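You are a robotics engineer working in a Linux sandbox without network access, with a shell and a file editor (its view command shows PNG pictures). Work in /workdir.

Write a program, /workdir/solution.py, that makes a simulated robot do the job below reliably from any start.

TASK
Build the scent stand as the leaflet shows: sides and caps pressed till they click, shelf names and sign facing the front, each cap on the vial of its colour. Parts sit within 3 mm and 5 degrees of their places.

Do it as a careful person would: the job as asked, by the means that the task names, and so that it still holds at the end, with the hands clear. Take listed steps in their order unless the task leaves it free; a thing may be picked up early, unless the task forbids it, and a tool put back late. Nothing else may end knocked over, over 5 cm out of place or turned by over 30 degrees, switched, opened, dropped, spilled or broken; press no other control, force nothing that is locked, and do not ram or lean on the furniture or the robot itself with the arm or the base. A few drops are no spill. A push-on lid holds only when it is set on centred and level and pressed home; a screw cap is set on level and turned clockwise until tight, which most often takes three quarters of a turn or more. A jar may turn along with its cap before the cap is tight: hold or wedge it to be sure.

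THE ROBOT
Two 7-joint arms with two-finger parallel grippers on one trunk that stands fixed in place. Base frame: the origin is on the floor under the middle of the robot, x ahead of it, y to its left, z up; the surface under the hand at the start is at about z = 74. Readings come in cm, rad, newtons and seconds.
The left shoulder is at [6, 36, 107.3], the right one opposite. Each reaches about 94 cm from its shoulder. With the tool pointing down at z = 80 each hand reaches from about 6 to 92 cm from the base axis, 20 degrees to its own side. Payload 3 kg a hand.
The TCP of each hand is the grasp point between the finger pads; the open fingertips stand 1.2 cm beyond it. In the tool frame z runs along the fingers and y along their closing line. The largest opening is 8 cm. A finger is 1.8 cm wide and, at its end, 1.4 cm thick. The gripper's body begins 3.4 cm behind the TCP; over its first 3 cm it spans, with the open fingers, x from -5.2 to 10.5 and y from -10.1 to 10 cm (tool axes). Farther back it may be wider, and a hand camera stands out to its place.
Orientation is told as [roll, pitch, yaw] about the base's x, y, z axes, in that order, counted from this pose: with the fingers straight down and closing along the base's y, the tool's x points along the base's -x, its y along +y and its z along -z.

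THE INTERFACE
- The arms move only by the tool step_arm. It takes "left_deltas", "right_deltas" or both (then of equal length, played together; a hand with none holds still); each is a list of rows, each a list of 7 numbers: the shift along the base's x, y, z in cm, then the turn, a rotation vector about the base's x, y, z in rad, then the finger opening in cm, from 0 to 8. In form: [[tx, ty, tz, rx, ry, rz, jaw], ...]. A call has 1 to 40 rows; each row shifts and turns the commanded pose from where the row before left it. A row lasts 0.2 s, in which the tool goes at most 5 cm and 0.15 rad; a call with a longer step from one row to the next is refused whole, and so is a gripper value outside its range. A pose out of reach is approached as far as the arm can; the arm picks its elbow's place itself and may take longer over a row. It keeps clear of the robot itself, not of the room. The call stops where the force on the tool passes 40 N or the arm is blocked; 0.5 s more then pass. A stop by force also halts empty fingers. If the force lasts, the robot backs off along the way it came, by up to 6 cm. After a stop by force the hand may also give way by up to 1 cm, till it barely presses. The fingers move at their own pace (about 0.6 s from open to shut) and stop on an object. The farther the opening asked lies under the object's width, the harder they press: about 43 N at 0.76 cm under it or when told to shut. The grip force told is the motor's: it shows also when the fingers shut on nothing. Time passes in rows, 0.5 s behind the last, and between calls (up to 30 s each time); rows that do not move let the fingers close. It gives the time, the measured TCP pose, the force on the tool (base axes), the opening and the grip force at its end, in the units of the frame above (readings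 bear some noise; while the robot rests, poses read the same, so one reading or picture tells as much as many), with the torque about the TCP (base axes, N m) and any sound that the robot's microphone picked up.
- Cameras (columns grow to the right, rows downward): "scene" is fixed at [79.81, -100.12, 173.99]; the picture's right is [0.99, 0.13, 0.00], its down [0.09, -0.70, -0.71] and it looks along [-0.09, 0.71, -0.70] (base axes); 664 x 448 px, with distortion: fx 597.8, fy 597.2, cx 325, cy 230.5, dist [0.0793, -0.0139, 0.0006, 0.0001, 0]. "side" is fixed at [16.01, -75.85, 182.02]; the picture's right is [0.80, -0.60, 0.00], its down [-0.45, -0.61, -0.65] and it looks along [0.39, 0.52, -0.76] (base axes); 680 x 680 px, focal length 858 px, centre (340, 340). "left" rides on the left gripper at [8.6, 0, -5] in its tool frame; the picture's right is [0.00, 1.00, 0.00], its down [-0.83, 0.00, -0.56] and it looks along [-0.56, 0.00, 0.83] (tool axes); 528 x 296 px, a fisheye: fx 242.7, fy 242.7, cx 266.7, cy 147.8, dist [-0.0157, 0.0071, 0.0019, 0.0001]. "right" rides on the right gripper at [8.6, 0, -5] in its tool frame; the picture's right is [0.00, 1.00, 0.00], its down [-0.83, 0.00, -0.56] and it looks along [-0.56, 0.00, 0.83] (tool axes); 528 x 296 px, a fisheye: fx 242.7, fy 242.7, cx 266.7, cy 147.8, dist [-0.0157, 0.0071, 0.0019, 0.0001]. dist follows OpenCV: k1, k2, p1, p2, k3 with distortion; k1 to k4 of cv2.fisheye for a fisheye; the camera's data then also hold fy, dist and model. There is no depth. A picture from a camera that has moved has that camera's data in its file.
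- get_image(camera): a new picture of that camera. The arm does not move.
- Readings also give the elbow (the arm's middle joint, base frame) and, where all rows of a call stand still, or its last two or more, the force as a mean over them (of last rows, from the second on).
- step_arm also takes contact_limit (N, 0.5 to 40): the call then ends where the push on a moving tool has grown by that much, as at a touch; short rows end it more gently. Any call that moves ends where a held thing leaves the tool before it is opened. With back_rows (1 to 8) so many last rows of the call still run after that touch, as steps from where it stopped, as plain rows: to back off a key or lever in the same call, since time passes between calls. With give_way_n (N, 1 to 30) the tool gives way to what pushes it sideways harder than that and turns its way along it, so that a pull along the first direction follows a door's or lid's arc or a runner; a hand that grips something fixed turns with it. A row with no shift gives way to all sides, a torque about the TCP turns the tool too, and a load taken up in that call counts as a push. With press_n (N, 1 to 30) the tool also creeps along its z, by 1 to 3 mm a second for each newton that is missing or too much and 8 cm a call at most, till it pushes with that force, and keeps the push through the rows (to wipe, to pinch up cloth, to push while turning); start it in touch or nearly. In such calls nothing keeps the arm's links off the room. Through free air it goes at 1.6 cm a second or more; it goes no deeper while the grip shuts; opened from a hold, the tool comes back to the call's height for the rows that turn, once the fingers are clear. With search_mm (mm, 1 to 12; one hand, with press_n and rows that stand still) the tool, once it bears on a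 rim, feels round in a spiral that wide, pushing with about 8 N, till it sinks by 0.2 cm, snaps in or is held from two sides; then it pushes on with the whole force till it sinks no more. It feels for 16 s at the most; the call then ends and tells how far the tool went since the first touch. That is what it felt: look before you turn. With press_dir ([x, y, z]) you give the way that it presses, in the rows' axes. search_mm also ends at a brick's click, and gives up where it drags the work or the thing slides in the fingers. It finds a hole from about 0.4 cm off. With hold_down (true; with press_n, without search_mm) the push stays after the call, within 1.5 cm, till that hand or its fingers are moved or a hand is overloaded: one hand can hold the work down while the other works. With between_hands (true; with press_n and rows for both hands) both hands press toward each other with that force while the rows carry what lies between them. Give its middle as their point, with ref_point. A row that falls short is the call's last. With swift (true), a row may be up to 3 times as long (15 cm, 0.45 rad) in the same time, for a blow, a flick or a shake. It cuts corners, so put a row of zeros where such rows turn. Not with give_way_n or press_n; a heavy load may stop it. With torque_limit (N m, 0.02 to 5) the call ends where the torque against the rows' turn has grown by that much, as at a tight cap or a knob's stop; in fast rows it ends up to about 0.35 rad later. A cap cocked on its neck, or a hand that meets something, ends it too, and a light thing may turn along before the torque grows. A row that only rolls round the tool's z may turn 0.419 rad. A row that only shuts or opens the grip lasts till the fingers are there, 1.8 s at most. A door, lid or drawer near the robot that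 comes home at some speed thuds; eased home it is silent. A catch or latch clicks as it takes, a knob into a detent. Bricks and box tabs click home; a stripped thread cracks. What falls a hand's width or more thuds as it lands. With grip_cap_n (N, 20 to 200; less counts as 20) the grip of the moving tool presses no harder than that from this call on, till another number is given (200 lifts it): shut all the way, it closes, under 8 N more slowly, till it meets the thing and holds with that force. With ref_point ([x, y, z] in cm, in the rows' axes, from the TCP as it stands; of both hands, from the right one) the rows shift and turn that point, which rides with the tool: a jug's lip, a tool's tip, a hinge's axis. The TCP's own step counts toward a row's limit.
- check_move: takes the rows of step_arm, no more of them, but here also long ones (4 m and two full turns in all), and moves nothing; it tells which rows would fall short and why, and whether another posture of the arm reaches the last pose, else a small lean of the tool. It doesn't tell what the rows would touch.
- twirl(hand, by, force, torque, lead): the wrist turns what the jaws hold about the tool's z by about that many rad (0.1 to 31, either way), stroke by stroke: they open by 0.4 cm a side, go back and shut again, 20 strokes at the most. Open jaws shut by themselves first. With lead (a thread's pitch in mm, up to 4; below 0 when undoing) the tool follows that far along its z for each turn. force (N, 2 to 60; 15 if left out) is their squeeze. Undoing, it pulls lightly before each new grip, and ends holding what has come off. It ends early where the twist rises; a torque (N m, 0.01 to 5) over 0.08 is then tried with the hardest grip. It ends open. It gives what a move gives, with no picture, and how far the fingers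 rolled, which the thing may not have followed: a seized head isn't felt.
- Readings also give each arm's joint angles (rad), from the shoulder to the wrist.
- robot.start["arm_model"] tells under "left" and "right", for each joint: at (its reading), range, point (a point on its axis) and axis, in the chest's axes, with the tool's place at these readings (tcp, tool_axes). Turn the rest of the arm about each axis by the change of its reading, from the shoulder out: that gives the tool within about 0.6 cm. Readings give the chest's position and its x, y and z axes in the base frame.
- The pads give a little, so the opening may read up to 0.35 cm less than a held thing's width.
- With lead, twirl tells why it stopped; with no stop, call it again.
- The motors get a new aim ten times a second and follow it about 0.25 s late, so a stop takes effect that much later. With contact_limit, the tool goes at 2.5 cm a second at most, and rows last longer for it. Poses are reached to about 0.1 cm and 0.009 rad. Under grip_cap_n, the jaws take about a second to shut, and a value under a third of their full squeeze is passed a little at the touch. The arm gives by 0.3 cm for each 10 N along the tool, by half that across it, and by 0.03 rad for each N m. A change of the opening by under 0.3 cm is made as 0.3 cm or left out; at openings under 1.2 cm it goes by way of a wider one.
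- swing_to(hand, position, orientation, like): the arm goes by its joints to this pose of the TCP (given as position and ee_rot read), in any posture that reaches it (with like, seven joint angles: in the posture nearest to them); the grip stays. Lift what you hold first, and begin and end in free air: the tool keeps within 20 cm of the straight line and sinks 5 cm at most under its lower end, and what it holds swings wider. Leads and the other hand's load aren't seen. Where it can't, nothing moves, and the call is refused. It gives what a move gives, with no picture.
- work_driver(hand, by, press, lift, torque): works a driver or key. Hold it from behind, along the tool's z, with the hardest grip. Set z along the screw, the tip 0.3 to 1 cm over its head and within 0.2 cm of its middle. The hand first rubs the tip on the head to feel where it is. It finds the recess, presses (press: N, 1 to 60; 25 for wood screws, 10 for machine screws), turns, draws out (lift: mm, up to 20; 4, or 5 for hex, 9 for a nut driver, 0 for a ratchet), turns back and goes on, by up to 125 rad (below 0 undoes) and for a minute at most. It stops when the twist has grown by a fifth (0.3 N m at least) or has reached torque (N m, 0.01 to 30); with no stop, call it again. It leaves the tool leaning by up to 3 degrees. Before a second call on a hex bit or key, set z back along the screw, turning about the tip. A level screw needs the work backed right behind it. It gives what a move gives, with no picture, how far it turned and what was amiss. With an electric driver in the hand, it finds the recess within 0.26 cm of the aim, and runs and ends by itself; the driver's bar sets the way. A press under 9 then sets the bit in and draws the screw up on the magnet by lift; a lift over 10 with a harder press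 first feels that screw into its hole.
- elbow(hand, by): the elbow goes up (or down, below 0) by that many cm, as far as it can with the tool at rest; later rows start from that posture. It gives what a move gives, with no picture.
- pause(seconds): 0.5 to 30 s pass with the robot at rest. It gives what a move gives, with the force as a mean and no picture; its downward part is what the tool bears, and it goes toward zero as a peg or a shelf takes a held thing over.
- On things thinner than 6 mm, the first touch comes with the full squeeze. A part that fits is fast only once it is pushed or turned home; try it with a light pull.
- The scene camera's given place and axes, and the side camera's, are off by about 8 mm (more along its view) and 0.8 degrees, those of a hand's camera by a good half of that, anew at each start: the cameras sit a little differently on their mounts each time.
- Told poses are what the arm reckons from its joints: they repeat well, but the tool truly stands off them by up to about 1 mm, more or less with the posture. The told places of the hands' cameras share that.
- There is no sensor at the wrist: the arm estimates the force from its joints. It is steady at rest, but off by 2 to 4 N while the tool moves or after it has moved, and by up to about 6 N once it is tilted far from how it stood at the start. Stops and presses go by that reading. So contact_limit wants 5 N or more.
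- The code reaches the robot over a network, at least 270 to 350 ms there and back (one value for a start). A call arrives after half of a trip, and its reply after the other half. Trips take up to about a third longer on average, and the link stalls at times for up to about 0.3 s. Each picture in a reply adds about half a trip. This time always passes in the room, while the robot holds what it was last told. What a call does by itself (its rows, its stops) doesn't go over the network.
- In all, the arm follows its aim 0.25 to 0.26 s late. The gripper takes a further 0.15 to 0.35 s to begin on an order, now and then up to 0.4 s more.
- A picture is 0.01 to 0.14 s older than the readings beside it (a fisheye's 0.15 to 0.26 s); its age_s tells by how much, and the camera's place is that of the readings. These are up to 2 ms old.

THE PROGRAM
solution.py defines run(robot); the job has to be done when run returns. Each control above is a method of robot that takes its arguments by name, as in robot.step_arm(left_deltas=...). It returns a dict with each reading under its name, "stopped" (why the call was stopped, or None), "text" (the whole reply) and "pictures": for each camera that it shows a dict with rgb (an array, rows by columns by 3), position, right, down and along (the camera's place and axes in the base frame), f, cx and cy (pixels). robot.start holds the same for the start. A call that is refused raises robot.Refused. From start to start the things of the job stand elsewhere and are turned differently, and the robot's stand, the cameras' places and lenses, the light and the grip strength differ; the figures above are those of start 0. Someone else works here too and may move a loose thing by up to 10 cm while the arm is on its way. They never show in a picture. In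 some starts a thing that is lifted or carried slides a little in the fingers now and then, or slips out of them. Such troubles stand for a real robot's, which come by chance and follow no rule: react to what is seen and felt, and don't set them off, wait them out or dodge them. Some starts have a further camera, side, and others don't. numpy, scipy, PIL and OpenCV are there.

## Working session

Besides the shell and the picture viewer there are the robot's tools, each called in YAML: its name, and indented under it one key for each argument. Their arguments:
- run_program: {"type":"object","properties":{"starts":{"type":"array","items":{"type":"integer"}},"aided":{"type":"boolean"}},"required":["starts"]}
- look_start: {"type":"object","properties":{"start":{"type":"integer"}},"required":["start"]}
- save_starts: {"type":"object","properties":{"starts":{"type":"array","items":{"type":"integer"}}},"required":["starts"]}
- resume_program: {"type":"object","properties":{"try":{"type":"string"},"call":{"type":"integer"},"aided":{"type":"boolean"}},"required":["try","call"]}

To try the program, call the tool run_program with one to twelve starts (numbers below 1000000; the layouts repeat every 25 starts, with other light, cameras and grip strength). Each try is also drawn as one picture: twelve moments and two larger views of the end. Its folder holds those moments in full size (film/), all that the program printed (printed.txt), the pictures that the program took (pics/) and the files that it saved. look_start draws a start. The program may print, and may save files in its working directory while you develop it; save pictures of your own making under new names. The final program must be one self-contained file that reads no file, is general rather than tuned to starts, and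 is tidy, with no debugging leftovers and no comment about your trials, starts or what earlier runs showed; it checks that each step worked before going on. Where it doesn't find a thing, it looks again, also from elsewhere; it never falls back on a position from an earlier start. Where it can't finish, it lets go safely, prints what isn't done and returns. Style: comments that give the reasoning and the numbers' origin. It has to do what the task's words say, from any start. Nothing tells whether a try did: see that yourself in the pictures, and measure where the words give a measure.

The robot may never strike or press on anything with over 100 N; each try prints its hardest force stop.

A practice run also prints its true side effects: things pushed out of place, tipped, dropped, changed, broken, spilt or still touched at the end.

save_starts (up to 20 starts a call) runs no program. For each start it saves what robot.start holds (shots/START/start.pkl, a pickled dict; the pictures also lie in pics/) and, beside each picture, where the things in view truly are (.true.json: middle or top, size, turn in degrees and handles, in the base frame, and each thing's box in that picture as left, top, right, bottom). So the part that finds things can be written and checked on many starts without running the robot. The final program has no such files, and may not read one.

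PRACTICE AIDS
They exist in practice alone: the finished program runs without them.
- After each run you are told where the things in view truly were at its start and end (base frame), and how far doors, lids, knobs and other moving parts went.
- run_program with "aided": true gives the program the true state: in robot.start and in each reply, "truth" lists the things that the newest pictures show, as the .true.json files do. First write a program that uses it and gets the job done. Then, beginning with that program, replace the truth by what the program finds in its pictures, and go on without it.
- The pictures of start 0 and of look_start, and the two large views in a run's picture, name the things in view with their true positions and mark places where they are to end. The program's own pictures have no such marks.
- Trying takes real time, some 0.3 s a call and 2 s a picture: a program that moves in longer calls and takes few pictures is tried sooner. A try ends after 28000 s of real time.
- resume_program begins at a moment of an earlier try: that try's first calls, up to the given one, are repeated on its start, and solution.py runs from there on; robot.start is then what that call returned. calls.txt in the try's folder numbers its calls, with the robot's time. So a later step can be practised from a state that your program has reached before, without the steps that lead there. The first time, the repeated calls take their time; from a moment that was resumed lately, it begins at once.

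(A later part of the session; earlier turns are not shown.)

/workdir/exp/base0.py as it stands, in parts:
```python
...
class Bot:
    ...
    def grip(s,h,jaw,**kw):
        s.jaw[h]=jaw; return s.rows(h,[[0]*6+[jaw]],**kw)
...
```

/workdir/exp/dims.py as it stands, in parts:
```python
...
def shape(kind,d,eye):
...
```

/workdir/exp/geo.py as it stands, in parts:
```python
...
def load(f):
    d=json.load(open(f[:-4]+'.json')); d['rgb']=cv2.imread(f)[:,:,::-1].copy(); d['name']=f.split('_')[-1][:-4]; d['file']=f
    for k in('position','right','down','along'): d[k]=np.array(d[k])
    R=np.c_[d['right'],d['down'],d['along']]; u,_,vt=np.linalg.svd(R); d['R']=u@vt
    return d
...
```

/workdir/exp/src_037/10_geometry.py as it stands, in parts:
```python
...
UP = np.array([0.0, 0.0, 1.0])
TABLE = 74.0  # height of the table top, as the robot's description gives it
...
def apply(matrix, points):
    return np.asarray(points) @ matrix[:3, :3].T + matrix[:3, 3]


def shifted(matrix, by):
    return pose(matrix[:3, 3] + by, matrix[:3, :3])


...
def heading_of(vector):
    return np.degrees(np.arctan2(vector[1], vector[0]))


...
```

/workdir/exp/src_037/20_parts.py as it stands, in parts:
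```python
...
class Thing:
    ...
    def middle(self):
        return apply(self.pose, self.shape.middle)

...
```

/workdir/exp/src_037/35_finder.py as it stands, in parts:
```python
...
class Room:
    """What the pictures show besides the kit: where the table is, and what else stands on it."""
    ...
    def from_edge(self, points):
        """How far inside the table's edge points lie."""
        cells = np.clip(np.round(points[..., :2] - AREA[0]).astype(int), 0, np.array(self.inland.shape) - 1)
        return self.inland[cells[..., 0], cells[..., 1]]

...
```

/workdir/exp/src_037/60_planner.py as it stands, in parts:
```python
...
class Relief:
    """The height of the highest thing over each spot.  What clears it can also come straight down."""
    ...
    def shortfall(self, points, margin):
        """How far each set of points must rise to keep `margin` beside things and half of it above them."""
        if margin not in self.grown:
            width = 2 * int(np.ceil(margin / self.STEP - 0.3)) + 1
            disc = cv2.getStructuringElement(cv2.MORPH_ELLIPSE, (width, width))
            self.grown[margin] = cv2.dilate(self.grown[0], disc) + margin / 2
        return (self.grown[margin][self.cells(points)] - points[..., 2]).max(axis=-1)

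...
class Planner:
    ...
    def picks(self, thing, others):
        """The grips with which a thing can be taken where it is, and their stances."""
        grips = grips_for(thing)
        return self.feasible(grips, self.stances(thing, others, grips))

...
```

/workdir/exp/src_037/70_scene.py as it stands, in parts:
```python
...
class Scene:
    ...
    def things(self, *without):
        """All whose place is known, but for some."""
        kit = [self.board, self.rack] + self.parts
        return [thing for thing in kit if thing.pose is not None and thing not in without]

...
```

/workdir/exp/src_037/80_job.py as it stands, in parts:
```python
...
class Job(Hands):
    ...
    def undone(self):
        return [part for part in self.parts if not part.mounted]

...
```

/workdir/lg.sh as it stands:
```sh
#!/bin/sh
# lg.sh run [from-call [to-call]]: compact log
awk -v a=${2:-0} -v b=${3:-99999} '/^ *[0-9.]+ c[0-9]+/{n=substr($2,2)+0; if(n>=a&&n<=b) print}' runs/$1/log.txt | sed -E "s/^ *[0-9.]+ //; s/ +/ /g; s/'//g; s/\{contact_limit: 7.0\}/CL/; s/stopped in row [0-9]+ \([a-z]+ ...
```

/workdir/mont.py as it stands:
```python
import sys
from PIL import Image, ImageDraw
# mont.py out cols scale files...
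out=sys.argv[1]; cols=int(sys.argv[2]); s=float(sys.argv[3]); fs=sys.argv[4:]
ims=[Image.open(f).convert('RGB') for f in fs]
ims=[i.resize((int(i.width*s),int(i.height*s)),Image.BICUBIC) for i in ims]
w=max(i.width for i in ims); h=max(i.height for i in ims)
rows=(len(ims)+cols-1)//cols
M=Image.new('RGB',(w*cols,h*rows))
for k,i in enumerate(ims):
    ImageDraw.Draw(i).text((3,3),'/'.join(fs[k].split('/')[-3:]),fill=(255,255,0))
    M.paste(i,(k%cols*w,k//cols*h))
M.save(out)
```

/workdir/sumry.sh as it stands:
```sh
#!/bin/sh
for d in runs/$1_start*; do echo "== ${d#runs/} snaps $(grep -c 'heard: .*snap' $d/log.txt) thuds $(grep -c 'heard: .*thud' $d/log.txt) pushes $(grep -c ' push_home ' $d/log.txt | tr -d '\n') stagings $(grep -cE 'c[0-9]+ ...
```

run_program:
  starts: [222,223,224,225,226,227,228,229,230,231]

```text
start 222: the program ran to its end; ended at 1231 s after 421 calls; force stops 0; side effects: none; picture: runs/038_start222/film.png
truly, at the start (base frame, cm): stand board middle [60.5, -8.5, 74.9], turned -92.0 degrees; brown shelf middle [55.8, 17.4, 74.9], turned 1.0 degrees; orange vial middle [74.3, -34.3, 76.9], turned -15.0 degrees; blue vial middle [66.7, -28.5, 76.9], turned -8.0 degrees; pink shelf middle [75.6, -8.8, 74.9], turned -96.0 degrees; red vial middle [62.8, -45.3, 76.9], turned -94.0 degrees; purple vial middle [75.1, -44.8, 76.9], turned -31.0 degrees; cream shelf middle [64.9, 9.0, 74.9], turned 0.0 degrees; yellow vial middle [67.3, -39.2, 76.9], turned -14.0 degrees; green vial middle [74.0, -28.0, 76.9], turned -107.0 degrees; name board middle [67.2, -22.6, 76.1], turned -180.0 degrees; stepped side middle [71.9, 32.0, 82.5], turned -92.0 degrees; stepped side middle [71.8, 26.0, 82.5], turned -92.0 degrees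; orange cap middle [40.3, -28.3, 74.9], turned -78.0 degrees; blue cap middle [51.2, -34.7, 74.9], turned -110.0 degrees; red cap middle [43.3, -15.6, 74.9], turned -121.0 degrees
truly, at the end (base frame, cm): stand board middle [60.4, -8.5, 74.9], turned -92.0 degrees; brown shelf middle [54.3, -8.3, 78.5], turned -92.0 degrees; orange vial middle [54.4, -4.4, 81.3], turned -99.0 degrees; blue vial middle [54.1, -12.3, 81.3], turned 28.0 degrees; pink shelf middle [59.5, -8.4, 81.5], turned -92.0 degrees; red vial middle [59.7, -4.4, 84.3], turned -23.0 degrees; purple vial middle [59.4, -12.4, 84.3], turned 33.0 degrees; cream shelf middle [64.7, -8.6, 84.5], turned -92.0 degrees; yellow vial middle [64.8, -4.6, 87.3], turned 169.0 degrees; green vial middle [75.1, -19.6, 76.9], turned -108.0 degrees; name board middle [68.2, -8.7, 91.4], turned -92.0 degrees; stepped side middle [60.2, -17.0, 82.7], turned -92.0 degrees; stepped side middle [60.7, 0.0, 82.7], turned -92.0 degrees; orange cap middle [40.3, -28.3, 74.9], turned -78.0 degrees; blue cap middle [51.2, -34.7, 74.9], turned -110.0 degrees; red cap middle [43.3, -15.6, 74.9], turned -121.0 degrees
Stopped: no hand can get at the green vial.  Not done: green vial, orange cap, blue cap, red cap, purple cap, yellow cap, green cap.

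start 223: the program ran to its end; ended at 1431 s after 540 calls; force stops 0; side effects: none; picture: runs/038_start223/film.png
truly, at the start (base frame, cm): stand board middle [63.6, -3.1, 74.9], turned -85.0 degrees; brown shelf middle [76.0, 23.4, 74.9], turned 4.0 degrees; orange vial middle [75.5, -29.3, 76.9], turned -100.0 degrees; blue vial middle [66.8, -22.1, 76.9], turned 5.0 degrees; pink shelf middle [81.3, -3.0, 74.9], turned -90.0 degrees; red vial middle [67.0, -39.4, 76.9], turned 10.0 degrees; purple vial middle [85.5, -30.7, 76.9], turned -1.0 degrees; cream shelf middle [65.2, 14.7, 74.9], turned 5.0 degrees; yellow vial middle [68.4, -30.8, 76.9], turned 9.0 degrees; green vial middle [81.1, -21.6, 76.9], turned -2.0 degrees; name board middle [65.1, -17.7, 76.1], turned -178.0 degrees; stepped side middle [62.2, 39.1, 82.5], turned -60.0 degrees; stepped side middle [65.2, 33.9, 82.5], turned -60.0 degrees; orange cap middle [49.2, -31.3, 74.9], turned -83.0 degrees; blue cap middle [50.3, -26.6, 74.9], turned -97.0 degrees; red cap middle [48.9, -17.5, 74.9], turned -62.0 degrees
truly, at the end (base frame, cm): stand board middle [63.6, -3.1, 74.9], turned -85.0 degrees; brown shelf middle [57.6, -3.7, 78.5], turned -84.0 degrees; orange vial middle [57.3, 0.3, 81.3], turned -55.0 degrees; blue vial middle [58.0, -7.8, 81.3], turned -66.0 degrees; pink shelf middle [62.8, -3.2, 81.5], turned -85.0 degrees; red vial middle [62.5, 0.7, 84.3], turned -140.0 degrees; purple vial middle [63.3, -7.3, 84.3], turned -22.0 degrees; cream shelf middle [68.0, -2.7, 84.5], turned -85.0 degrees; yellow vial middle [67.7, 1.3, 87.3], turned -170.0 degrees; green vial middle [68.4, -6.6, 87.3], turned -56.0 degrees; name board middle [71.4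, -2.4, 91.4], turned -84.0 degrees; stepped side middle [64.4, -11.6, 82.7], turned -84.0 degrees; stepped side middle [62.8, 5.3, 82.7], turned -85.0 degrees; orange cap middle [57.3, 0.3, 83.8], turned 20.0 degrees; blue cap middle [58.0, -7.8, 83.8], turned -31.0 degrees; red cap middle [62.5, 0.7, 86.8], turned 113.0 degrees

start 224: the program ran to its end; ended at 1070 s after 443 calls; force stops 0; side effects: none; picture: runs/038_start224/film.png
truly, at the start (base frame, cm): stand board middle [62.2, 6.9, 74.9], turned -82.0 degrees; brown shelf middle [67.3, 31.9, 74.9], turned -3.0 degrees; orange vial middle [80.7, -21.2, 76.9], turned -18.0 degrees; blue vial middle [68.5, -14.6, 76.9], turned 8.0 degrees; pink shelf middle [81.2, 0.6, 74.9], turned -94.0 degrees; red vial middle [68.6, -30.7, 76.9], turned -34.0 degrees; purple vial middle [78.7, -27.2, 76.9], turned 32.0 degrees; cream shelf middle [67.0, 23.3, 74.9], turned 0.0 degrees; yellow vial middle [72.6, -20.5, 76.9], turned -8.0 degrees; green vial middle [73.9, -15.0, 76.9], turned -12.0 degrees; name board middle [64.4, -9.0, 76.1], turned 176.0 degrees; stepped side middle [67.9, 46.9, 82.5], turned -112.0 degrees; stepped side middle [65.7, 41.3, 82.5], turned -112.0 degrees; orange cap middle [44.1, -16.2, 74.9], turned -113.0 degrees; blue cap middle [49.5, -18.7, 74.9], turned -59.0 degrees; red cap middle [62.7, -14.1, 74.9], turned -84.0 degrees
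truly, at the end (base frame, cm): stand board middle [62.2, 6.9, 74.9], turned -81.0 degrees; brown shelf middle [56.2, 6.0, 78.5], turned -81.0 degrees; orange vial middle [55.7, 10.0, 81.3], turned -38.0 degrees; blue vial middle [56.9, 2.0, 81.3], turned 72.0 degrees; pink shelf middle [61.4, 6.9, 81.5], turned -81.0 degrees; red vial middle [60.8, 10.9, 84.3], turned 180.0 degrees; purple vial middle [62.0, 2.9, 84.3], turned 91.0 degrees; cream shelf middle [66.5, 7.6, 84.5], turned -81.0 degrees; yellow vial middle [66.0, 11.6, 87.3], turned -104.0 degrees; green vial middle [67.2, 3.6, 87.3], turned -112.0 degrees; name board middle [69.9, 8.1, 91.4], turned -81.0 degrees; stepped side middle [63.5, -1.5, 82.7], turned -81.0 degrees; stepped side middle [60.9, 15.3, 82.7], turned -81.0 degrees; orange cap middle [55.7, 10.0, 83.8], turned 17.0 degrees; blue cap middle [56.9, 2.0, 83.8], turned 46.0 degrees; red cap middle [60.8, 10.9, 86.8], turned -139.0 degrees

start 225: the program ran to its end; ended at 1042 s after 439 calls; force stops 0; side effects: none; picture: runs/038_start225/film.png
truly, at the start (base frame, cm): stand board middle [69.0, -8.0, 74.9], turned -90.0 degrees; brown shelf middle [72.7, 15.9, 74.9], turned -6.0 degrees; orange vial middle [84.2, -35.1, 76.9], turned 39.0 degrees; blue vial middle [73.8, -29.5, 76.9], turned -98.0 degrees; pink shelf middle [84.4, -8.1, 74.9], turned -81.0 degrees; red vial middle [73.8, -41.8, 76.9], turned 14.0 degrees; purple vial middle [82.7, -45.3, 76.9], turned -31.0 degrees; cream shelf middle [72.7, 7.6, 74.9], turned -1.0 degrees; yellow vial middle [75.3, -35.4, 76.9], turned -23.0 degrees; green vial middle [85.4, -29.1, 76.9], turned 17.0 degrees; name board middle [77.7, -23.3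, 76.1], turned 175.0 degrees; stepped side middle [64.4, 29.8, 82.5], turned -90.0 degrees; stepped side middle [64.4, 23.8, 82.5], turned -90.0 degrees; orange cap middle [49.9, -28.3, 74.9], turned -100.0 degrees; blue cap middle [68.5, -42.3, 74.9], turned -96.0 degrees; red cap middle [67.6, -29.6, 74.9], turned 60.0 degrees
truly, at the end (base frame, cm): stand board middle [69.0, -8.0, 74.9], turned -90.0 degrees; brown shelf middle [63.0, -8.1, 78.5], turned -90.0 degrees; orange vial middle [63.0, -4.1, 81.3], turned 6.0 degrees; blue vial middle [63.0, -12.0, 81.3], turned -69.0 degrees; pink shelf middle [68.1, -7.9, 81.5], turned -89.0 degrees; red vial middle [68.2, -3.9, 84.3], turned 92.0 degrees; purple vial middle [68.2, -11.9, 84.3], turned -25.0 degrees; cream shelf middle [73.4, -8.0, 84.5], turned -90.0 degrees; yellow vial middle [73.4, -4.0, 87.3], turned -140.0 degrees; green vial middle [73.5, -11.9, 87.3], turned -29.0 degrees; name board middle [76.8, -7.9, 91.4], turned -89.0 degrees; stepped side middle [69.1, -16.5, 82.7], turned -90.0 degrees; stepped side middle [68.9, 0.5, 82.7], turned -90.0 degrees; orange cap middle [63.0, -4.1, 83.8], turned 111.0 degrees; blue cap middle [63.0, -12.0, 83.8], turned -34.0 degrees; red cap middle [68.2, -3.9, 86.8], turned -67.0 degrees

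start 226: the program ran to its end; ended at 1052 s after 432 calls; force stops 0; side effects: none; picture: runs/038_start226/film.png
truly, at the start (base frame, cm): stand board middle [70.0, -8.7, 74.9], turned -88.0 degrees; brown shelf middle [69.0, 18.7, 74.9], turned 4.0 degrees; orange vial middle [87.5, -36.0, 76.9], turned -21.0 degrees; blue vial middle [74.0, -27.8, 76.9], turned 8.0 degrees; pink shelf middle [87.3, -8.7, 74.9], turned -89.0 degrees; red vial middle [72.8, -41.1, 76.9], turned -14.0 degrees; purple vial middle [84.7, -45.0, 76.9], turned 16.0 degrees; cream shelf middle [78.9, 8.5, 74.9], turned -9.0 degrees; yellow vial middle [79.6, -38.8, 76.9], turned -11.0 degrees; green vial middle [85.7, -29.9, 76.9], turned 120.0 degrees; name board middle [72.0, -23.0, 76.1], turned 180.0 degrees; stepped side middle [78.4, 32.8, 82.5], turned -81.0 degrees; stepped side middle [79.4, 26.9, 82.5], turned -81.0 degrees; orange cap middle [51.8, -30.8, 74.9], turned -102.0 degrees; blue cap middle [56.3, -40.8, 74.9], turned -44.0 degrees; red cap middle [75.0, -33.2, 74.9], turned -61.0 degrees
truly, at the end (base frame, cm): stand board middle [69.9, -8.6, 74.9], turned -88.0 degrees; brown shelf middle [63.9, -8.8, 78.5], turned -88.0 degrees; orange vial middle [63.8, -4.9, 81.3], turned -8.0 degrees; blue vial middle [64.1, -12.8, 81.3], turned -85.0 degrees; pink shelf middle [69.1, -8.7, 81.5], turned -88.0 degrees; red vial middle [68.9, -4.7, 84.3], turned 53.0 degrees; purple vial middle [69.4, -12.7, 84.3], turned 25.0 degrees; cream shelf middle [74.2, -8.4, 84.5], turned -88.0 degrees; yellow vial middle [74.2, -4.4, 87.3], turned 74.0 degrees; green vial middle [74.5, -12.3, 87.3], turned 59.0 degrees; name board middle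 [77.7, -8.4, 91.4], turned -88.0 degrees; stepped side middle [70.3, -17.1, 82.7], turned -88.0 degrees; stepped side middle [69.6, -0.1, 82.7], turned -87.0 degrees; orange cap middle [63.8, -4.9, 83.8], turned 12.0 degrees; blue cap middle [64.1, -12.8, 83.8], turned -41.0 degrees; red cap middle [68.9, -4.7, 86.8], turned -1.0 degrees

start 227: the program ran to its end; ended at 1115 s after 335 calls; force stops 0; side effects: none; picture: runs/038_start227/film.png
truly, at the start (base frame, cm): stand board middle [67.2, -3.0, 74.9], turned 161.0 degrees; brown shelf middle [71.6, 21.8, 74.9], turned -7.0 degrees; orange vial middle [86.9, -23.4, 76.9], turned -15.0 degrees; blue vial middle [72.1, -22.9, 76.9], turned 1.0 degrees; pink shelf middle [86.5, -5.2, 74.9], turned -90.0 degrees; red vial middle [80.8, -29.9, 76.9], turned 17.0 degrees; purple vial middle [91.9, -34.4, 76.9], turned 2.0 degrees; cream shelf middle [72.0, 13.3, 74.9], turned 0.0 degrees; yellow vial middle [74.5, -32.6, 76.9], turned -12.0 degrees; green vial middle [81.8, -24.7, 76.9], turned 3.0 degrees; name board middle [73.2, -18.8, 76.1], turned 180.0 degrees; stepped side middle [62.5, 36.8, 82.5], turned -104.0 degrees; stepped side middle [61.1, 30.9, 82.5], turned -104.0 degrees; orange cap middle [52.7, -32.0, 74.9], turned -154.0 degrees; blue cap middle [72.4, -41.7, 74.9], turned 102.0 degrees; red cap middle [66.8, -25.7, 74.9], turned -79.0 degrees
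truly, at the end (base frame, cm): stand board middle [67.2, -3.0, 74.9], turned 161.0 degrees; brown shelf middle [69.1, 2.7, 78.5], turned 161.0 degrees; orange vial middle [44.8, 12.7, 76.9], turned 104.0 degrees; blue vial middle [72.1, -22.9, 76.9], turned 1.0 degrees; pink shelf middle [88.5, 1.5, 74.9], turned -89.0 degrees; red vial middle [80.8, -29.9, 76.9], turned 17.0 degrees; purple vial middle [91.9, -34.4, 76.9], turned 2.0 degrees; cream shelf middle [72.0, 13.3, 74.9], turned 0.0 degrees; yellow vial middle [74.5, -32.6, 76.9], turned -12.0 degrees; green vial middle [81.8, -24.7, 76.9], turned 3.0 degrees; name board middle [45.0, -4.9, 76.1], turned 90.0 degrees; stepped side middle [59.2, -0.3, 82.7], turned 162.0 degrees; stepped side middle [75.3, -5.8, 82.7], turned 161.0 degrees; orange cap middle [52.7, -32.0, 74.9], turned -154.0 degrees; blue cap middle [72.4, -41.7, 74.9], turned 102.0 degrees; red cap middle [66.8, -25.7, 74.9], turned -79.0 degrees
Stopped: no hand can get at the pink shelf.  Not done: pink shelf, cream shelf, sign, orange vial, blue vial, red vial, purple vial, yellow vial, green vial, orange cap, blue cap, red cap, purple cap, yellow cap, green cap.

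start 228: the program ran to its end; ended at 1054 s after 445 calls; force stops 0; side effects: none; picture: runs/038_start228/film.png
truly, at the start (base frame, cm): stand board middle [71.0, -3.0, 74.9], turned -90.0 degrees; brown shelf middle [65.2, 21.0, 74.9], turned 5.0 degrees; orange vial middle [85.9, -27.3, 76.9], turned 62.0 degrees; blue vial middle [74.2, -23.7, 76.9], turned -35.0 degrees; pink shelf middle [85.0, -2.3, 74.9], turned -89.0 degrees; red vial middle [73.2, -37.0, 76.9], turned 157.0 degrees; purple vial middle [81.1, -40.3, 76.9], turned 18.0 degrees; cream shelf middle [74.9, 12.9, 74.9], turned 0.0 degrees; yellow vial middle [82.3, -32.4, 76.9], turned 5.0 degrees; green vial middle [73.5, -30.4, 76.9], turned -14.0 degrees; name board middle [75.4, -17.9, 76.1], turned 174.0 degrees; stepped side middle [73.7, 38.4, 82.5], turned -116.0 degrees; stepped side middle [71.1, 33.0, 82.5], turned -116.0 degrees; orange cap middle [53.3, -25.3, 74.9], turned -71.0 degrees; blue cap middle [62.3, -30.6, 74.9], turned -66.0 degrees; red cap middle [56.2, -14.1, 74.9], turned -109.0 degrees
truly, at the end (base frame, cm): stand board middle [70.9, -2.9, 74.9], turned -90.0 degrees; brown shelf middle [64.9, -3.0, 78.5], turned -90.0 degrees; orange vial middle [64.9, 1.0, 81.3], turned 38.0 degrees; blue vial middle [64.8, -7.0, 81.3], turned -106.0 degrees; pink shelf middle [70.1, -2.9, 81.5], turned -90.0 degrees; red vial middle [70.2, 1.1, 84.3], turned -139.0 degrees; purple vial middle [70.2, -6.9, 84.3], turned 24.0 degrees; cream shelf middle [75.3, -2.9, 84.5], turned -90.0 degrees; yellow vial middle [75.4, 1.1, 87.3], turned 57.0 degrees; green vial middle [75.4, -6.9, 87.3], turned -146.0 degrees; name board middle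 [78.7, -2.9, 91.4], turned -90.0 degrees; stepped side middle [71.0, -11.4, 82.7], turned -90.0 degrees; stepped side middle [70.9, 5.6, 82.7], turned -90.0 degrees; orange cap middle [64.9, 1.0, 83.8], turned 151.0 degrees; blue cap middle [64.8, -7.0, 83.8], turned -51.0 degrees; red cap middle [70.2, 1.1, 86.8], turned -114.0 degrees

start 229: the program ran to its end; ended at 997 s after 405 calls; force stops 0; side effects: none; picture: runs/038_start229/film.png
truly, at the start (base frame, cm): stand board middle [54.4, 7.3, 74.9], turned -92.0 degrees; brown shelf middle [67.7, 32.0, 74.9], turned 0.0 degrees; orange vial middle [77.1, -11.6, 76.9], turned 7.0 degrees; blue vial middle [64.3, -13.0, 76.9], turned 17.0 degrees; pink shelf middle [72.8, 3.0, 74.9], turned -83.0 degrees; red vial middle [75.6, -20.4, 76.9], turned 160.0 degrees; purple vial middle [83.8, -14.8, 76.9], turned -29.0 degrees; cream shelf middle [67.7, 24.6, 74.9], turned -2.0 degrees; yellow vial middle [63.1, -24.4, 76.9], turned -21.0 degrees; green vial middle [64.7, -18.6, 76.9], turned 25.0 degrees; name board middle [52.4, -8.0, 76.1], turned -179.0 degrees; stepped side middle [68.1, 46.1, 82.5], turned -98.0 degrees; stepped side middle [67.3, 40.2, 82.5], turned -98.0 degrees; orange cap middle [45.9, -14.9, 74.9], turned -85.0 degrees; blue cap middle [51.5, -19.8, 74.9], turned -103.0 degrees; red cap middle [58.7, -13.8, 74.9], turned -72.0 degrees
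truly, at the end (base frame, cm): stand board middle [54.4, 7.2, 74.9], turned -92.0 degrees; brown shelf middle [48.3, 7.4, 78.5], turned -92.0 degrees; orange vial middle [48.5, 11.4, 81.3], turned -95.0 degrees; blue vial middle [48.2, 3.4, 81.3], turned -55.0 degrees; pink shelf middle [53.5, 7.2, 81.5], turned -92.0 degrees; red vial middle [53.7, 11.3, 84.3], turned -152.0 degrees; purple vial middle [53.4, 3.2, 84.3], turned -71.0 degrees; cream shelf middle [58.7, 7.1, 84.5], turned -92.0 degrees; yellow vial middle [59.0, 11.1, 87.3], turned -137.0 degrees; green vial middle [58.7, 3.1, 87.3], turned -147.0 degrees; name board middle [62.2, 6.9, 91.4], turned -92.0 degrees; stepped side middle [54.1, -1.3, 82.7], turned -92.0 degrees; stepped side middle [54.7, 15.7, 82.7], turned -92.0 degrees; orange cap middle [48.5, 11.4, 83.8], turned -40.0 degrees; blue cap middle [48.2, 3.4, 83.8], turned -135.0 degrees; red cap middle [53.7, 11.3, 86.8], turned -135.0 degrees

start 230: the program ran to its end; ended at 1104 s after 456 calls; force stops 0; side effects: none; picture: runs/038_start230/film.png
truly, at the start (base frame, cm): stand board middle [64.2, -6.6, 74.9], turned 177.0 degrees; brown shelf middle [74.2, 16.7, 74.9], turned -1.0 degrees; orange vial middle [85.7, -27.3, 76.9], turned 1.0 degrees; blue vial middle [73.4, -29.6, 76.9], turned 7.0 degrees; pink shelf middle [82.7, -9.4, 74.9], turned 106.0 degrees; red vial middle [68.7, -46.3, 76.9], turned 97.0 degrees; purple vial middle [75.8, -44.5, 76.9], turned -141.0 degrees; cream shelf middle [68.3, 7.7, 74.9], turned 0.0 degrees; yellow vial middle [78.5, -36.6, 76.9], turned 37.0 degrees; green vial middle [78.8, -30.9, 76.9], turned 11.0 degrees; name board middle [70.7, -24.7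, 76.1], turned -179.0 degrees; stepped side middle [72.2, 32.3, 82.5], turned -97.0 degrees; stepped side middle [71.5, 26.4, 82.5], turned -97.0 degrees; orange cap middle [50.1, -25.7, 74.9], turned -107.0 degrees; blue cap middle [55.5, -31.0, 74.9], turned -72.0 degrees; red cap middle [66.2, -29.2, 74.9], turned -97.0 degrees
truly, at the end (base frame, cm): stand board middle [64.2, -6.6, 74.9], turned 176.0 degrees; brown shelf middle [64.6, -0.6, 78.5], turned 176.0 degrees; orange vial middle [68.7, -0.8, 81.3], turned 44.0 degrees; blue vial middle [60.7, -0.3, 81.3], turned 167.0 degrees; pink shelf middle [64.3, -5.7, 81.5], turned 176.0 degrees; red vial middle [68.3, -6.0, 84.3], turned 87.0 degrees; purple vial middle [60.3, -5.4, 84.3], turned -146.0 degrees; cream shelf middle [64.0, -10.9, 84.5], turned 177.0 degrees; yellow vial middle [68.0, -11.1, 87.3], turned -139.0 degrees; green vial middle [60.0, -10.7, 87.3], turned -172.0 degrees; name board middle [63.7, -14.4, 91.4], turned 176.0 degrees; stepped side middle [55.7, -6.1, 82.7], turned 177.0 degrees; stepped side middle [72.7, -7.1, 82.7], turned 176.0 degrees; orange cap middle [68.7, -0.8, 83.8], turned -100.0 degrees; blue cap middle [60.7, -0.3, 83.8], turned 62.0 degrees; red cap middle [68.3, -6.0, 86.8], turned 58.0 degrees

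start 231: the program ran to its end; ended at 1360 s after 521 calls; force stops 0; side effects: none; picture: runs/038_start231/film.png
truly, at the start (base frame, cm): stand board middle [55.4, 7.6, 74.9], turned -13.0 degrees; brown shelf middle [61.9, 31.1, 74.9], turned -7.0 degrees; orange vial middle [72.9, -21.7, 76.9], turned -6.0 degrees; blue vial middle [61.5, -13.4, 76.9], turned 6.0 degrees; pink shelf middle [73.3, 8.1, 74.9], turned -85.0 degrees; red vial middle [68.1, -19.5, 76.9], turned -6.0 degrees; purple vial middle [82.8, -19.2, 76.9], turned 16.0 degrees; cream shelf middle [62.0, 23.3, 74.9], turned 0.0 degrees; yellow vial middle [62.8, -19.3, 76.9], turned -158.0 degrees; green vial middle [75.0, -15.4, 76.9], turned -30.0 degrees; name board middle [67.2, -8.5, 76.1], turned -176.0 degrees; stepped side middle [53.1, 48.2, 82.5], turned -85.0 degrees; stepped side middle [53.6, 42.2, 82.5], turned -85.0 degrees; orange cap middle [42.6, -11.7, 74.9], turned -31.0 degrees; blue cap middle [68.1, -13.5, 74.9], turned -109.0 degrees; red cap middle [51.4, -8.9, 74.9], turned -72.0 degrees
truly, at the end (base frame, cm): stand board middle [55.5, 7.6, 74.9], turned -13.0 degrees; brown shelf middle [54.1, 1.7, 78.5], turned -13.0 degrees; orange vial middle [50.2, 2.5, 81.3], turned -92.0 degrees; blue vial middle [58.1, 0.8, 81.3], turned 125.0 degrees; pink shelf middle [55.3, 6.7, 81.5], turned -14.0 degrees; red vial middle [51.5, 7.6, 84.3], turned -48.0 degrees; purple vial middle [59.3, 5.8, 84.3], turned 80.0 degrees; cream shelf middle [56.5, 11.8, 84.5], turned -13.0 degrees; yellow vial middle [52.7, 12.7, 87.3], turned -69.0 degrees; green vial middle [60.5, 10.8, 87.3], turned -48.0 degrees; name board middle [57.2, 15.3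, 91.4], turned -13.0 degrees; stepped side middle [63.7, 5.7, 82.7], turned -13.0 degrees; stepped side middle [47.2, 9.6, 82.7], turned -13.0 degrees; orange cap middle [50.2, 2.5, 83.8], turned -142.0 degrees; blue cap middle [58.1, 0.8, 83.8], turned -89.0 degrees; red cap middle [51.5, 7.6, 86.8], turned -59.0 degrees
```

```bash
cd /workdir; W=200 ./sumry.sh 038; cat ev.sh; W=170 ./ev.sh 038_start222 240 | head -40; W=170 ./ev.sh 038_start227 55 | head -70
```

```text
== 038_start222 snaps 2 thuds 0 pushes 1 stagings 2 handovers 0 real 1390 s mounted 11
 c271 !! take the green vial is not where it was
 c316 !! clear_around no hand can get at the green vial
 c333 !! clear_around no hand can get at the green vial
 c350 !! clear_around no hand can get at the green vial
 c367 !! clear_around no hand can get at the green vial
 c384 !! clear_around no hand can get at the green vial
 c401 !! clear_around no hand can get at the green vial
 c418 !! clear_around no hand can get at the green vial
== 038_start223 snaps 8 thuds 0 pushes 1 stagings 2 handovers 0 real 1594 s mounted 18
 c107 !! insert the right side slipped out of the fingers
 c195 !! take the fingers missed the cream shelf
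 c231 !! insert the cream shelf slipped out of the fingers
 c338 !! insert the red vial slipped out of the fingers
== 038_start224 snaps 8 thuds 0 pushes 2 stagings 3 handovers 0 real 1329 s mounted 18
== 038_start225 snaps 8 thuds 0 pushes 0 stagings 3 handovers 0 real 1278 s mounted 18
 c167 !! insert the cream shelf slipped out of the fingers
== 038_start226 snaps 8 thuds 0 pushes 0 stagings 3 handovers 0 real 1312 s mounted 18
 c107 !! take the left arm stopped in row 6 (left hand): the force on the tool changed by as much as was asked; the commanded pose now lies on the row's line, as far along as the tool got
== 038_start227 snaps 2 thuds 0 pushes 1 stagings 3 handovers 0 real 1203 s mounted 3
 c41 !! drag the right arm stopped in row 6 (right hand): the force on the tool changed by as much as was asked; the commanded pose now lies on the row's line, as far along as the tool got
 c168 !! clear_around no hand can get at the pink shelf
 c189 !! clear_around no hand can get at the pink shelf
 c210 !! clear_around no hand can get at the pink shelf
 c236 !! clear_around no hand can get at the pink shelf
 c258 !! clear_around no hand can get at the pink shelf
 c280 !! clear_around no hand can get at the pink shelf
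 c306 !! clear_around no hand can get at the pink shelf
 c332 !! clear_around no hand can get at the pink shelf
== 038_start228 snaps 8 thuds 0 pushes 0 stagings 4 handovers 0 real 1281 s mounted 18
 c168 !! insert the stand is not seen where it was
== 038_start229 snaps 8 thuds 0 pushes 2 stagings 0 handovers 0 real 1246 s mounted 18
 c319 !! take the purple cap is not where it was
== 038_start230 snaps 8 thuds 0 pushes 1 stagings 4 handovers 0 real 1349 s mounted 18
 c132 !! take the pink shelf is not where it was
== 038_start231 snaps 8 thuds 0 pushes 2 stagings 4 handovers 1 real 1540 s mounted 18
 c119 !! set_down the pink shelf slipped out of the fingers
 c232 !! insert the orange vial slipped out of the fingers
#!/bin/sh
# ev.sh RUN_startN [from [to]]: events only
W=400 ./lg.sh $1 ${2:-0} ${3:-99999} | grep -E 'FAULT|!!|search|thud|^c[0-9]+ (take|set_down|insert|push_home|hand_over|clear_around|drag)' | sed -E 's/ views.*//; s/grip//' | cut -c1-${W:-110}
c244 insert right 1.00 h-79 l0 > h-17 l0 [0 .0 3.6][59 -12 81]
c253 take yellow vial right 1.00 h-5 l-20 > h178 l-20 [.2 0 4.0][65 -5 84]
c260 insert right 1.00 h-5 l-20 > h178 l-20 [.2 0 4.0][65 -5 84]
c269 take green vial right .40 h57 l20 > h-2 l20 [-.2 0 4.0][65 -13 84]
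c271 !! take the green vial is not where it was
c282 search green vial .81 [75.1 -19.6 76.9] up[0 0 1.0]
c288 search green vial .10 [74.3 -18.8 75.6] up[0 -1.0 .1]
c309 search green vial .74 [75.1 -19.6 76.9] up[0 .0 1.0]
c316 search green vial .60 [75.1 -19.6 76.9] up[0 0 1.0]
c316 clear_around green vial
c316 !! clear_around no hand can get at the green vial
c327 search green vial .80 [75.2 -19.6 76.9] up[0 0 1.0]
c333 search green vial .77 [75.1 -19.6 76.9] up[0 0 1.0]
c333 clear_around green vial
c333 !! clear_around no hand can get at the green vial
c344 search green vial .80 [75.1 -19.6 76.9] up[0 0 1.0]
c350 search green vial .73 [75.2 -19.6 76.9] up[0 0 1.0]
c350 clear_around green vial
c350 !! clear_around no hand can get at the green vial
c361 search green vial .78 [75.2 -19.6 76.9] up[0 0 1.0]
c367 search green vial .71 [75.2 -19.6 76.9] up[0 0 1.0]
c367 clear_around green vial
c367 !! clear_around no hand can get at the green vial
c378 search green vial .78 [75.2 -19.6 76.9] up[0 0 1.0]
c384 search green vial .73 [75.2 -19.7 76.9] up[0 0 1.0]
c384 clear_around green vial
c384 !! clear_around no hand can get at the green vial
c395 search green vial .78 [75.1 -19.6 76.9] up[0 .0 1.0]
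c401 search green vial .78 [75.2 -19.6 76.9] up[0 0 1.0]
c401 clear_around green vial
c401 !! clear_around no hand can get at the green vial
c412 search green vial .78 [75.2 -19.6 76.9] up[0 0 1.0]
c418 search green vial .79 [75.2 -19.6 76.9] up[0 0 1.0]
c418 clear_around green vial
c418 !! clear_around no hand can get at the green vial
c60 search pink shelf .86 [88.5 1.4 74.9] up[0 0 1.0]
c60 take sign right .80 h180 l-5 > h90 l-5 [-3.0 0 3.6][45 -5 74]
c68 set_down right .80 h180 l-5 > h90 l-5 [-3.0 0 3.6][45 -5 74]
c75 take orange vial right .81 h15 l15 > h135 l15 [-.1 0 4.0][45 12 74]
c82 set_down right .81 h15 l15 > h135 l15 [-.1 0 4.0][45 12 74]
c90 take left side left 1.00 h-14 l0 > h-90 l-0 [0 7.8 12.4][50 -10 75]
c98 set_down left 1.00 h-14 l0 > h-90 l-0 [0 7.8 12.4][50 -10 75]
c106 take left side right 1.00 h90 l-5 > h71 l-5 [0 7.8 12.4][75 -6 76]
c114 insert right 1.00 h90 l-5 > h71 l-5 [0 7.8 12.4][75 -6 76]
c124 take right side left 1.00 h-14 l-0 > h-109 l-0 [0 7.8 12.4][59 -0 76]
c132 insert left 1.00 h-14 l-0 > h-109 l-0 [0 7.8 12.4][59 -0 76]
c142 push_home right side
c149 take brown shelf left 1.00 h-7 l-0 > h162 l-0 [0 .0 1.5][69 3 78]
c156 insert left 1.00 h-7 l-0 > h162 l-0 [0 .0 1.5][69 3 78]
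c168 clear_around pink shelf
c168 !! clear_around no hand can get at the pink shelf
c181 search pink shelf .85 [88.5 1.5 74.9] up[0 .0 1.0]
c189 search pink shelf .84 [88.5 1.5 74.9] up[0 .0 1.0]
c189 clear_around pink shelf
c189 !! clear_around no hand can get at the pink shelf
c202 search pink shelf .86 [88.5 1.5 74.9] up[0 .0 1.0]
c210 search pink shelf .85 [88.5 1.5 74.9] up[0 .0 1.0]
c210 clear_around pink shelf
c210 !! clear_around no hand can get at the pink shelf
c223 search pink shelf .84 [88.5 1.5 74.9] up[0 0 1.0]
c231 search pink shelf .82 [88.5 1.5 74.9] up[0 .0 1.0]
c236 clear_around pink shelf
c236 !! clear_around no hand can get at the pink shelf
c249 search pink shelf .86 [88.5 1.5 74.9] up[0 .0 1.0]
c258 search pink shelf .83 [88.5 1.5 74.9] up[0 .0 1.0]
c258 clear_around pink shelf
c258 !! clear_around no hand can get at the pink shelf
c271 search pink shelf .86 [88.6 1.5 74.9] up[0 .0 1.0]
c280 search pink shelf .82 [88.5 1.5 74.9] up[0 .0 1.0]
c280 clear_around pink shelf
c280 !! clear_around no hand can get at the pink shelf
c294 search pink shelf .87 [88.5 1.4 74.9] up[0 0 1.0]
c301 search pink shelf .82 [88.5 1.4 74.9] up[0 .0 1.0]
c306 clear_around pink shelf
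c306 !! clear_around no hand can get at the pink shelf
c320 search pink shelf .86 [88.5 1.4 74.9] up[0 0 1.0]
c327 search pink shelf .82 [88.5 1.4 74.9] up[0 .0 1.0]
c332 clear_around pink shelf
c332 !! clear_around no hand can get at the pink shelf
```

```bash
cd /workdir && python mont.py v/m.png 2 1 $(ls runs/038_start222/film/11_*.png) $(ls runs/038_start227/film/11_*.png); cat exp/stuck.py; cat exp/t_why.py
```

```text
from exp.runs import *
def job_at(run,n):
    """a Job with the beliefs at look n"""
    arms,V,D=load_run(run); v=V[n]; kit,things=kit_at(v)
    j=Job.__new__(Job); j.arms=[arms['right'],arms['left']]; j.board=kit['board']; j.rack=kit['rack']; j.parts=[t for k,t in kit.items() if k not in('board','rack')]
    j.room=Room([x for k,x in V.items() if k<23]); j.room.clutter=D['clutter']; j.shunned=[]; j.planner=Planner(j.arms,j.room,j.shunned); return j,kit,V
def hl(T): return 'h%.0f l%.0f'%(heading_of(np.cross(T[:3,1],UP)),np.degrees(np.arcsin(np.clip(-T[2,0],-1,1))))
def show(p): return p and '%s %.2f %s > %s grip%s goal%s'%(p.arm.side,p.score,hl(p.pick),hl(p.place),p.grip.tool[:3,3].round(1),p.goal[:3,3].round())
if __name__=='__main__':
    j,kit,V=job_at(sys.argv[1],int(sys.argv[2]))
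    for name in sys.argv[3:]:
        t=kit[name]
        if t.pose is None: t.pose=[v for k,v in V.items() if k<int(sys.argv[2]) and name in v.L['poses']][-1].L['poses'][name]
    for name in sys.argv[3:]:
        t=kit[name]; others=j.things(t); grips,st=j.planner.picks(t,others); print(name,t.middle.round(1),t.pose[:3,:3].round(2).tolist(),len(grips))
        for k in np.argsort(-st.scores.max(axis=0))[:5] if grips else []: a=st.scores[:,k].argmax(); print('  ',j.arms[a].side,'%.2f'%st.scores[a,k],hl(st.tools[a,k]),grips[k].tool[:3,3].round(1),st.tools[a,k][:3,3].round(1))
        print('  as it lies',show(j.planner.staging(t,others,grips,st,others,t.pose[:3,:3])) if grips else None)
        p,f=j.best_plan(t); print('  best',show(p),f.__name__)
        j.carry_out=lambda part,plan,f: print('  aside',show(plan),plan.goal[2,:3].round(1)); t0=time.time(); j.set_aside(t); j.drag=lambda part,plan: print('  drag',show(plan),(plan.goal-part.pose)[:2,3].round(1)); print('  clear_around:'); j.clear_around(t); print('  %.0fs'%(time.time()-t0))
from exp.stuck import *
j,kit,V=job_at(sys.argv[1],int(sys.argv[2])); t=kit[sys.argv[3]]
if t.pose is None: t.pose=[v for k,v in V.items() if k<int(sys.argv[2]) and t.name in v.L['poses']][-1].L['poses'][t.name]
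others=j.things(t)
for o in others:
    g=t.shape.distance(apply(inverse(t.pose)@o.pose,o.shape.skin)).min()
    if g<14: print(o.name,o.middle.round(1),'gap %.1f'%g,'without:',len(j.planner.picks(t,j.things(t,o))[0]))
print('alone',len(j.planner.picks(t,[])[0]),'stand only',len(j.planner.picks(t,j.stand)[0]), [o.name for o in j.stand])
c=j.room.clutter; i,k=(t.middle[:2]-AREA[0]).astype(int); print((c[i-14:i+15:2,k-14:k+15:2]-TABLE).clip(0).astype(int))
```

View /workdir/v/m.png

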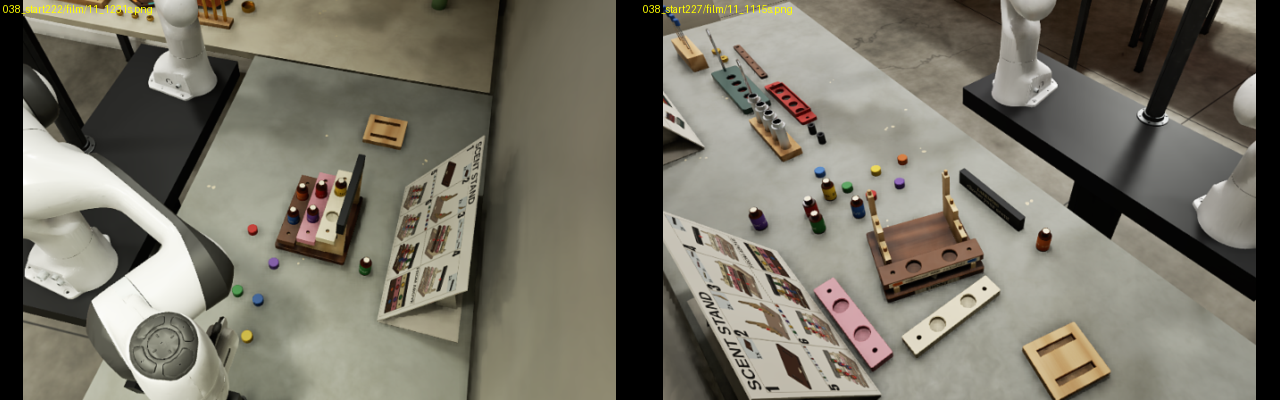

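```bash
cd /workdir && W=170 ./lg.sh 038_start227 34 62 | cut -c1-190; python -m exp.t_why 038_start227 160 "pink shelf" 2>&1 | tail -22;  python -m exp.t_why 038_start222 316 "green vial" 2>&1 | tail -24
```

```text
c36 marks {board: [18.9, -12.4], brown shelf: [7.2, -.3], pink shelf: [9.0, 0], cream shelf: [7.7, -.5], sign: [4.5, -.6]}
c36 [[.183 .107 -.914 -.004 .001 -.010], [.251 -.103 .596 -.002 .006 .007]]
c36 {board: [67.2 -3.0]161, rack: [61.8 33.8]-104, left side: [61.1 30.9]-104, right side: [62.5 36.8]-104, brown shelf: [71.6 21.8]-7, pink shelf: [86.5 -5.2]-90, cream 
c36 drag pink shelf right .20 h-180 l-36 > h-180 l-36 grip[0 -.4 2.4][84 -1 74]
c39 fit 39 pink shelf [-.01 -.09 .03] [0 .0 .3] s1.00/1.00 n146
c41 r CL [86.14 -5.34 77.33] F [2.6 .2 0] open 6.6 TOUCH
c41 !! drag the right arm stopped in row 6 (right hand): the force on the tool changed by as much as was asked; the commanded pose now lies on the rows line, as far along
c41 recover
c43 r relax [57.94 -68.01 111.94] F [0 -1.6 -.1] open 6.6 
c44 l relax [57.98 68.02 112.02] F [-.4 1.7 -.2] open 7.99 
c44 review 
c53 fit 53 board [-.01 -.04 -.01] [0 -.1 -.1] s.93/.91 n1153
c53 seek pink shelf 
c53 search pink shelf .86 [88.5 1.4 74.9] up[0 0 1.0] views [46, 48, 50, 53]
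c60 search pink shelf .86 [88.5 1.4 74.9] up[0 0 1.0] views [50, 53, 55, 58, 60]
c60 fit 60 pink shelf [.01 0 -.03] [0 0 0] s.90/.88 n1714
c60 fit 60 pink shelf [.01 0 -.02] [-.1 -.1 0] s.88/.86 n1266
c60 fit 60 pink shelf [.01 0 -.02] [-.1 -.1 0] s.88/.87 n1266
c60 fit 60 pink shelf [.01 0 -.03] [0 0 0] s.90/.88 n1714
c60 checks green vial .66/.06, orange vial .75/.07, sign .87/.12
c60 marks {pink shelf: [2.8, .0, -2.9, 0]}
c60 take sign right .80 h180 l-5 > h90 l-5 grip[-3.0 0 3.6][45 -5 74]
c62 r {hand: right, by: np.float64(32.6576928150168)} [76.14 -18.75 83.63] F [-1.1 0 -.3] open 3.13 
Traceback (most recent call last):
  File "/workdir/exp/t_why.py", line 2, in <module>
    j,kit,V=job_at(sys.argv[1],int(sys.argv[2])); t=kit[sys.argv[3]]
            ~~~~~~^^^^^^^^^^^^^^^^^^^^^^^^^^^^^^
  File "/workdir/exp/stuck.py", line 4, in job_at
    arms,V,D=load_run(run); v=V[n]; kit,things=kit_at(v)
                              ~^^^
KeyError: 160
board [60.5 -8.5 74.8] gap 4.1 without: 0
right side [ 60.1 -17.   82.6] gap 5.0 without: 0
pink shelf [59.5 -8.4 81.5] gap 12.2 without: 0
cream shelf [64.7 -8.7 84.5] gap 8.4 without: 0
sign [68.2 -8.8 91.5] gap 11.0 without: 6
alone 52 stand only 0 ['board', 'left side', 'right side', 'brown shelf', 'pink shelf', 'cream shelf', 'sign', 'orange vial', 'blue vial', 'red vial', 'purple vial', 'yellow vial']
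[[ 0  0  0  0  0  0  0  0  0  0  0  0  0  0  0]
 [ 0  0  0  0  0  0  0  0  0  0  0  0  0  0  0]
 [ 0  0  0  0  0  0  0  0  0  0  0  0  0  0  0]
 [ 0  0  0  0  0  0  0  0  0  0  0  0  0  0  0]
 [ 0  0  0  0  0  0  0  0  0  0  0  0  0  0  0]
 [ 0  0  0  0  0  0  0  0  0  0  0  0  0  0  0]
 [ 0  0  0  0  0  0  0  0  0  0  0  0  0  0  0]
 [ 0  0  0  0  0  0  0  0  0  0  0  0  0  0  0]
 [ 0  0  0  0  0  0  0  0  0  0  0  0  0  0  0]
 [ 0  0  0  0  0  0  0  0  0  0  0  0  0  0  0]
 [ 0  0  0  0  0  0  0  0  0  0  0  0  1  6  0]
 [ 0  3  9 12 10 12 13  0 12 10  0  0  0 12  9]
 [ 0  0 10 10 10 10 10 12 10 10  9  3  0 10 10]
 [ 0  0  1  3  3  3  3  4  7 10  6  0  1  0  0]
 [ 0  0  0  3  3  3  3  3  0  0  0  0  0  0  0]]
```

```bash
cd /workdir && cat > exp/ck.py <<'E'
from exp.lib import *
import os
def job_from(path):
    """a Job in the state of a checkpoint"""
    ck=pickle.load(open(path,'rb'))
    class R: Refused=Exception; start=ck['start']
    j=Job(R); j.room=Room.__new__(Room); vars(j.room).update(ck['room']); j.planner=Planner(j.arms,j.room,j.shunned)
    for t,st in zip([j.board,j.rack]+j.parts,ck['things']): t.pose,t.mounted,t.pushes=st
    for a,st in zip(j.arms,ck['arms']): a.mount,a.aim,a.jaw,a.strained=st
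    return j
def hl(T): return 'h%.0f l%.0f'%(heading_of(np.cross(T[:3,1],UP)),np.degrees(np.arcsin(np.clip(-T[2,0],-1,1))))
def show(p): return p and '%s %.2f %s > %s grip%s goal%s'%(p.arm.side,p.score,hl(p.pick),hl(p.place),p.grip.tool[:3,3].round(1),p.goal[:3,3].round())
def one_per_layout():
    runs={}
    for r in sorted(glob.glob('/workdir/runs/034_*')+glob.glob('/workdir/runs/03[78]_*')):
        if 'mounted 18' in open(r+'/log.txt').read() or int(r.split('start')[1])%25 not in runs: runs[int(r.split('start')[1])%25]=r
    return [runs[k] for k in sorted(runs)]
E
cat > exp/t_moved.py <<'E'
from exp.ck import *
# how often a moved part has no grip at its turn
rng=np.random.default_rng(int(sys.argv[1])); out=[]; total=Counter()
for run in one_per_layout()[int(sys.argv[1])::2]:
    seen=set()
    for path in sorted(glob.glob(run+'/ck*.pkl')):
        j=job_from(path); part=j.undone[0]
        if part.name in seen or part.kind=='side' or part.pose is None: continue
        seen.add(part.name); others=j.things(part); relief=Relief(j.room,others); p0=part.pose; n=0
        for _ in range(60):
            a,d=rng.uniform(0,2*np.pi),rng.uniform(5,10); part.pose=shifted(p0,(d*np.cos(a),d*np.sin(a),0)); skin=apply(part.pose,part.shape.skin)
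            if relief.shortfall(skin*(1,1,0)+(0,0,TABLE+1),0.8)>0 or j.room.from_edge(skin).min()<2: continue
            n+=1; total[part.kind]+=1
            if not j.planner.picks(part,others)[0]: out.append((path,part.name,part.pose)); print(path[14:],part.name,part.middle[:2].round(1),flush=True)
            if n==(8 if part.kind!='cap' else 4): break
pickle.dump(out,open(f'/workdir/v/moved{sys.argv[1]}.pkl','wb')); print(total)
E
time (python -m exp.t_moved 0 > v/mv0.txt 2>&1 & python -m exp.t_moved 1 > v/mv1.txt 2>&1; wait); tail -qn1 v/mv[01].txt; cat v/mv[01].txt | grep pkl | awk '{print $2,$3}' | sort | uniq -c; grep -h "is not where it was\|fingers missed" runs/0{22,24,25,34,37,38}_*/log.txt | sed -E 's/.*(take|drag) //; s/the fingers missed the //; s/^the //; s/ is not.*//' | awk '{print $NF}' | sort | uniq -c
```

```text
Counter({'vial': 576, 'shelf': 267, 'cap': 264, 'sign': 81})
Counter({'vial': 576, 'cap': 288, 'shelf': 274, 'sign': 92})
      2 blue vial
     11 green vial
     11 orange vial
      6 purple vial
      1 red cap
      4 red vial
     18 sign [
      1 sign [59.5
      1 yellow cap
      1 yellow vial
      9 cap
      3 cap']
      2 fingers']
     11 shelf
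      1 shelf']
      1 side
      3 sign
      2 stand
      9 vial
      1 vial']
real	5m50.702s
user	10m15.907s
sys	1m1.493s
```

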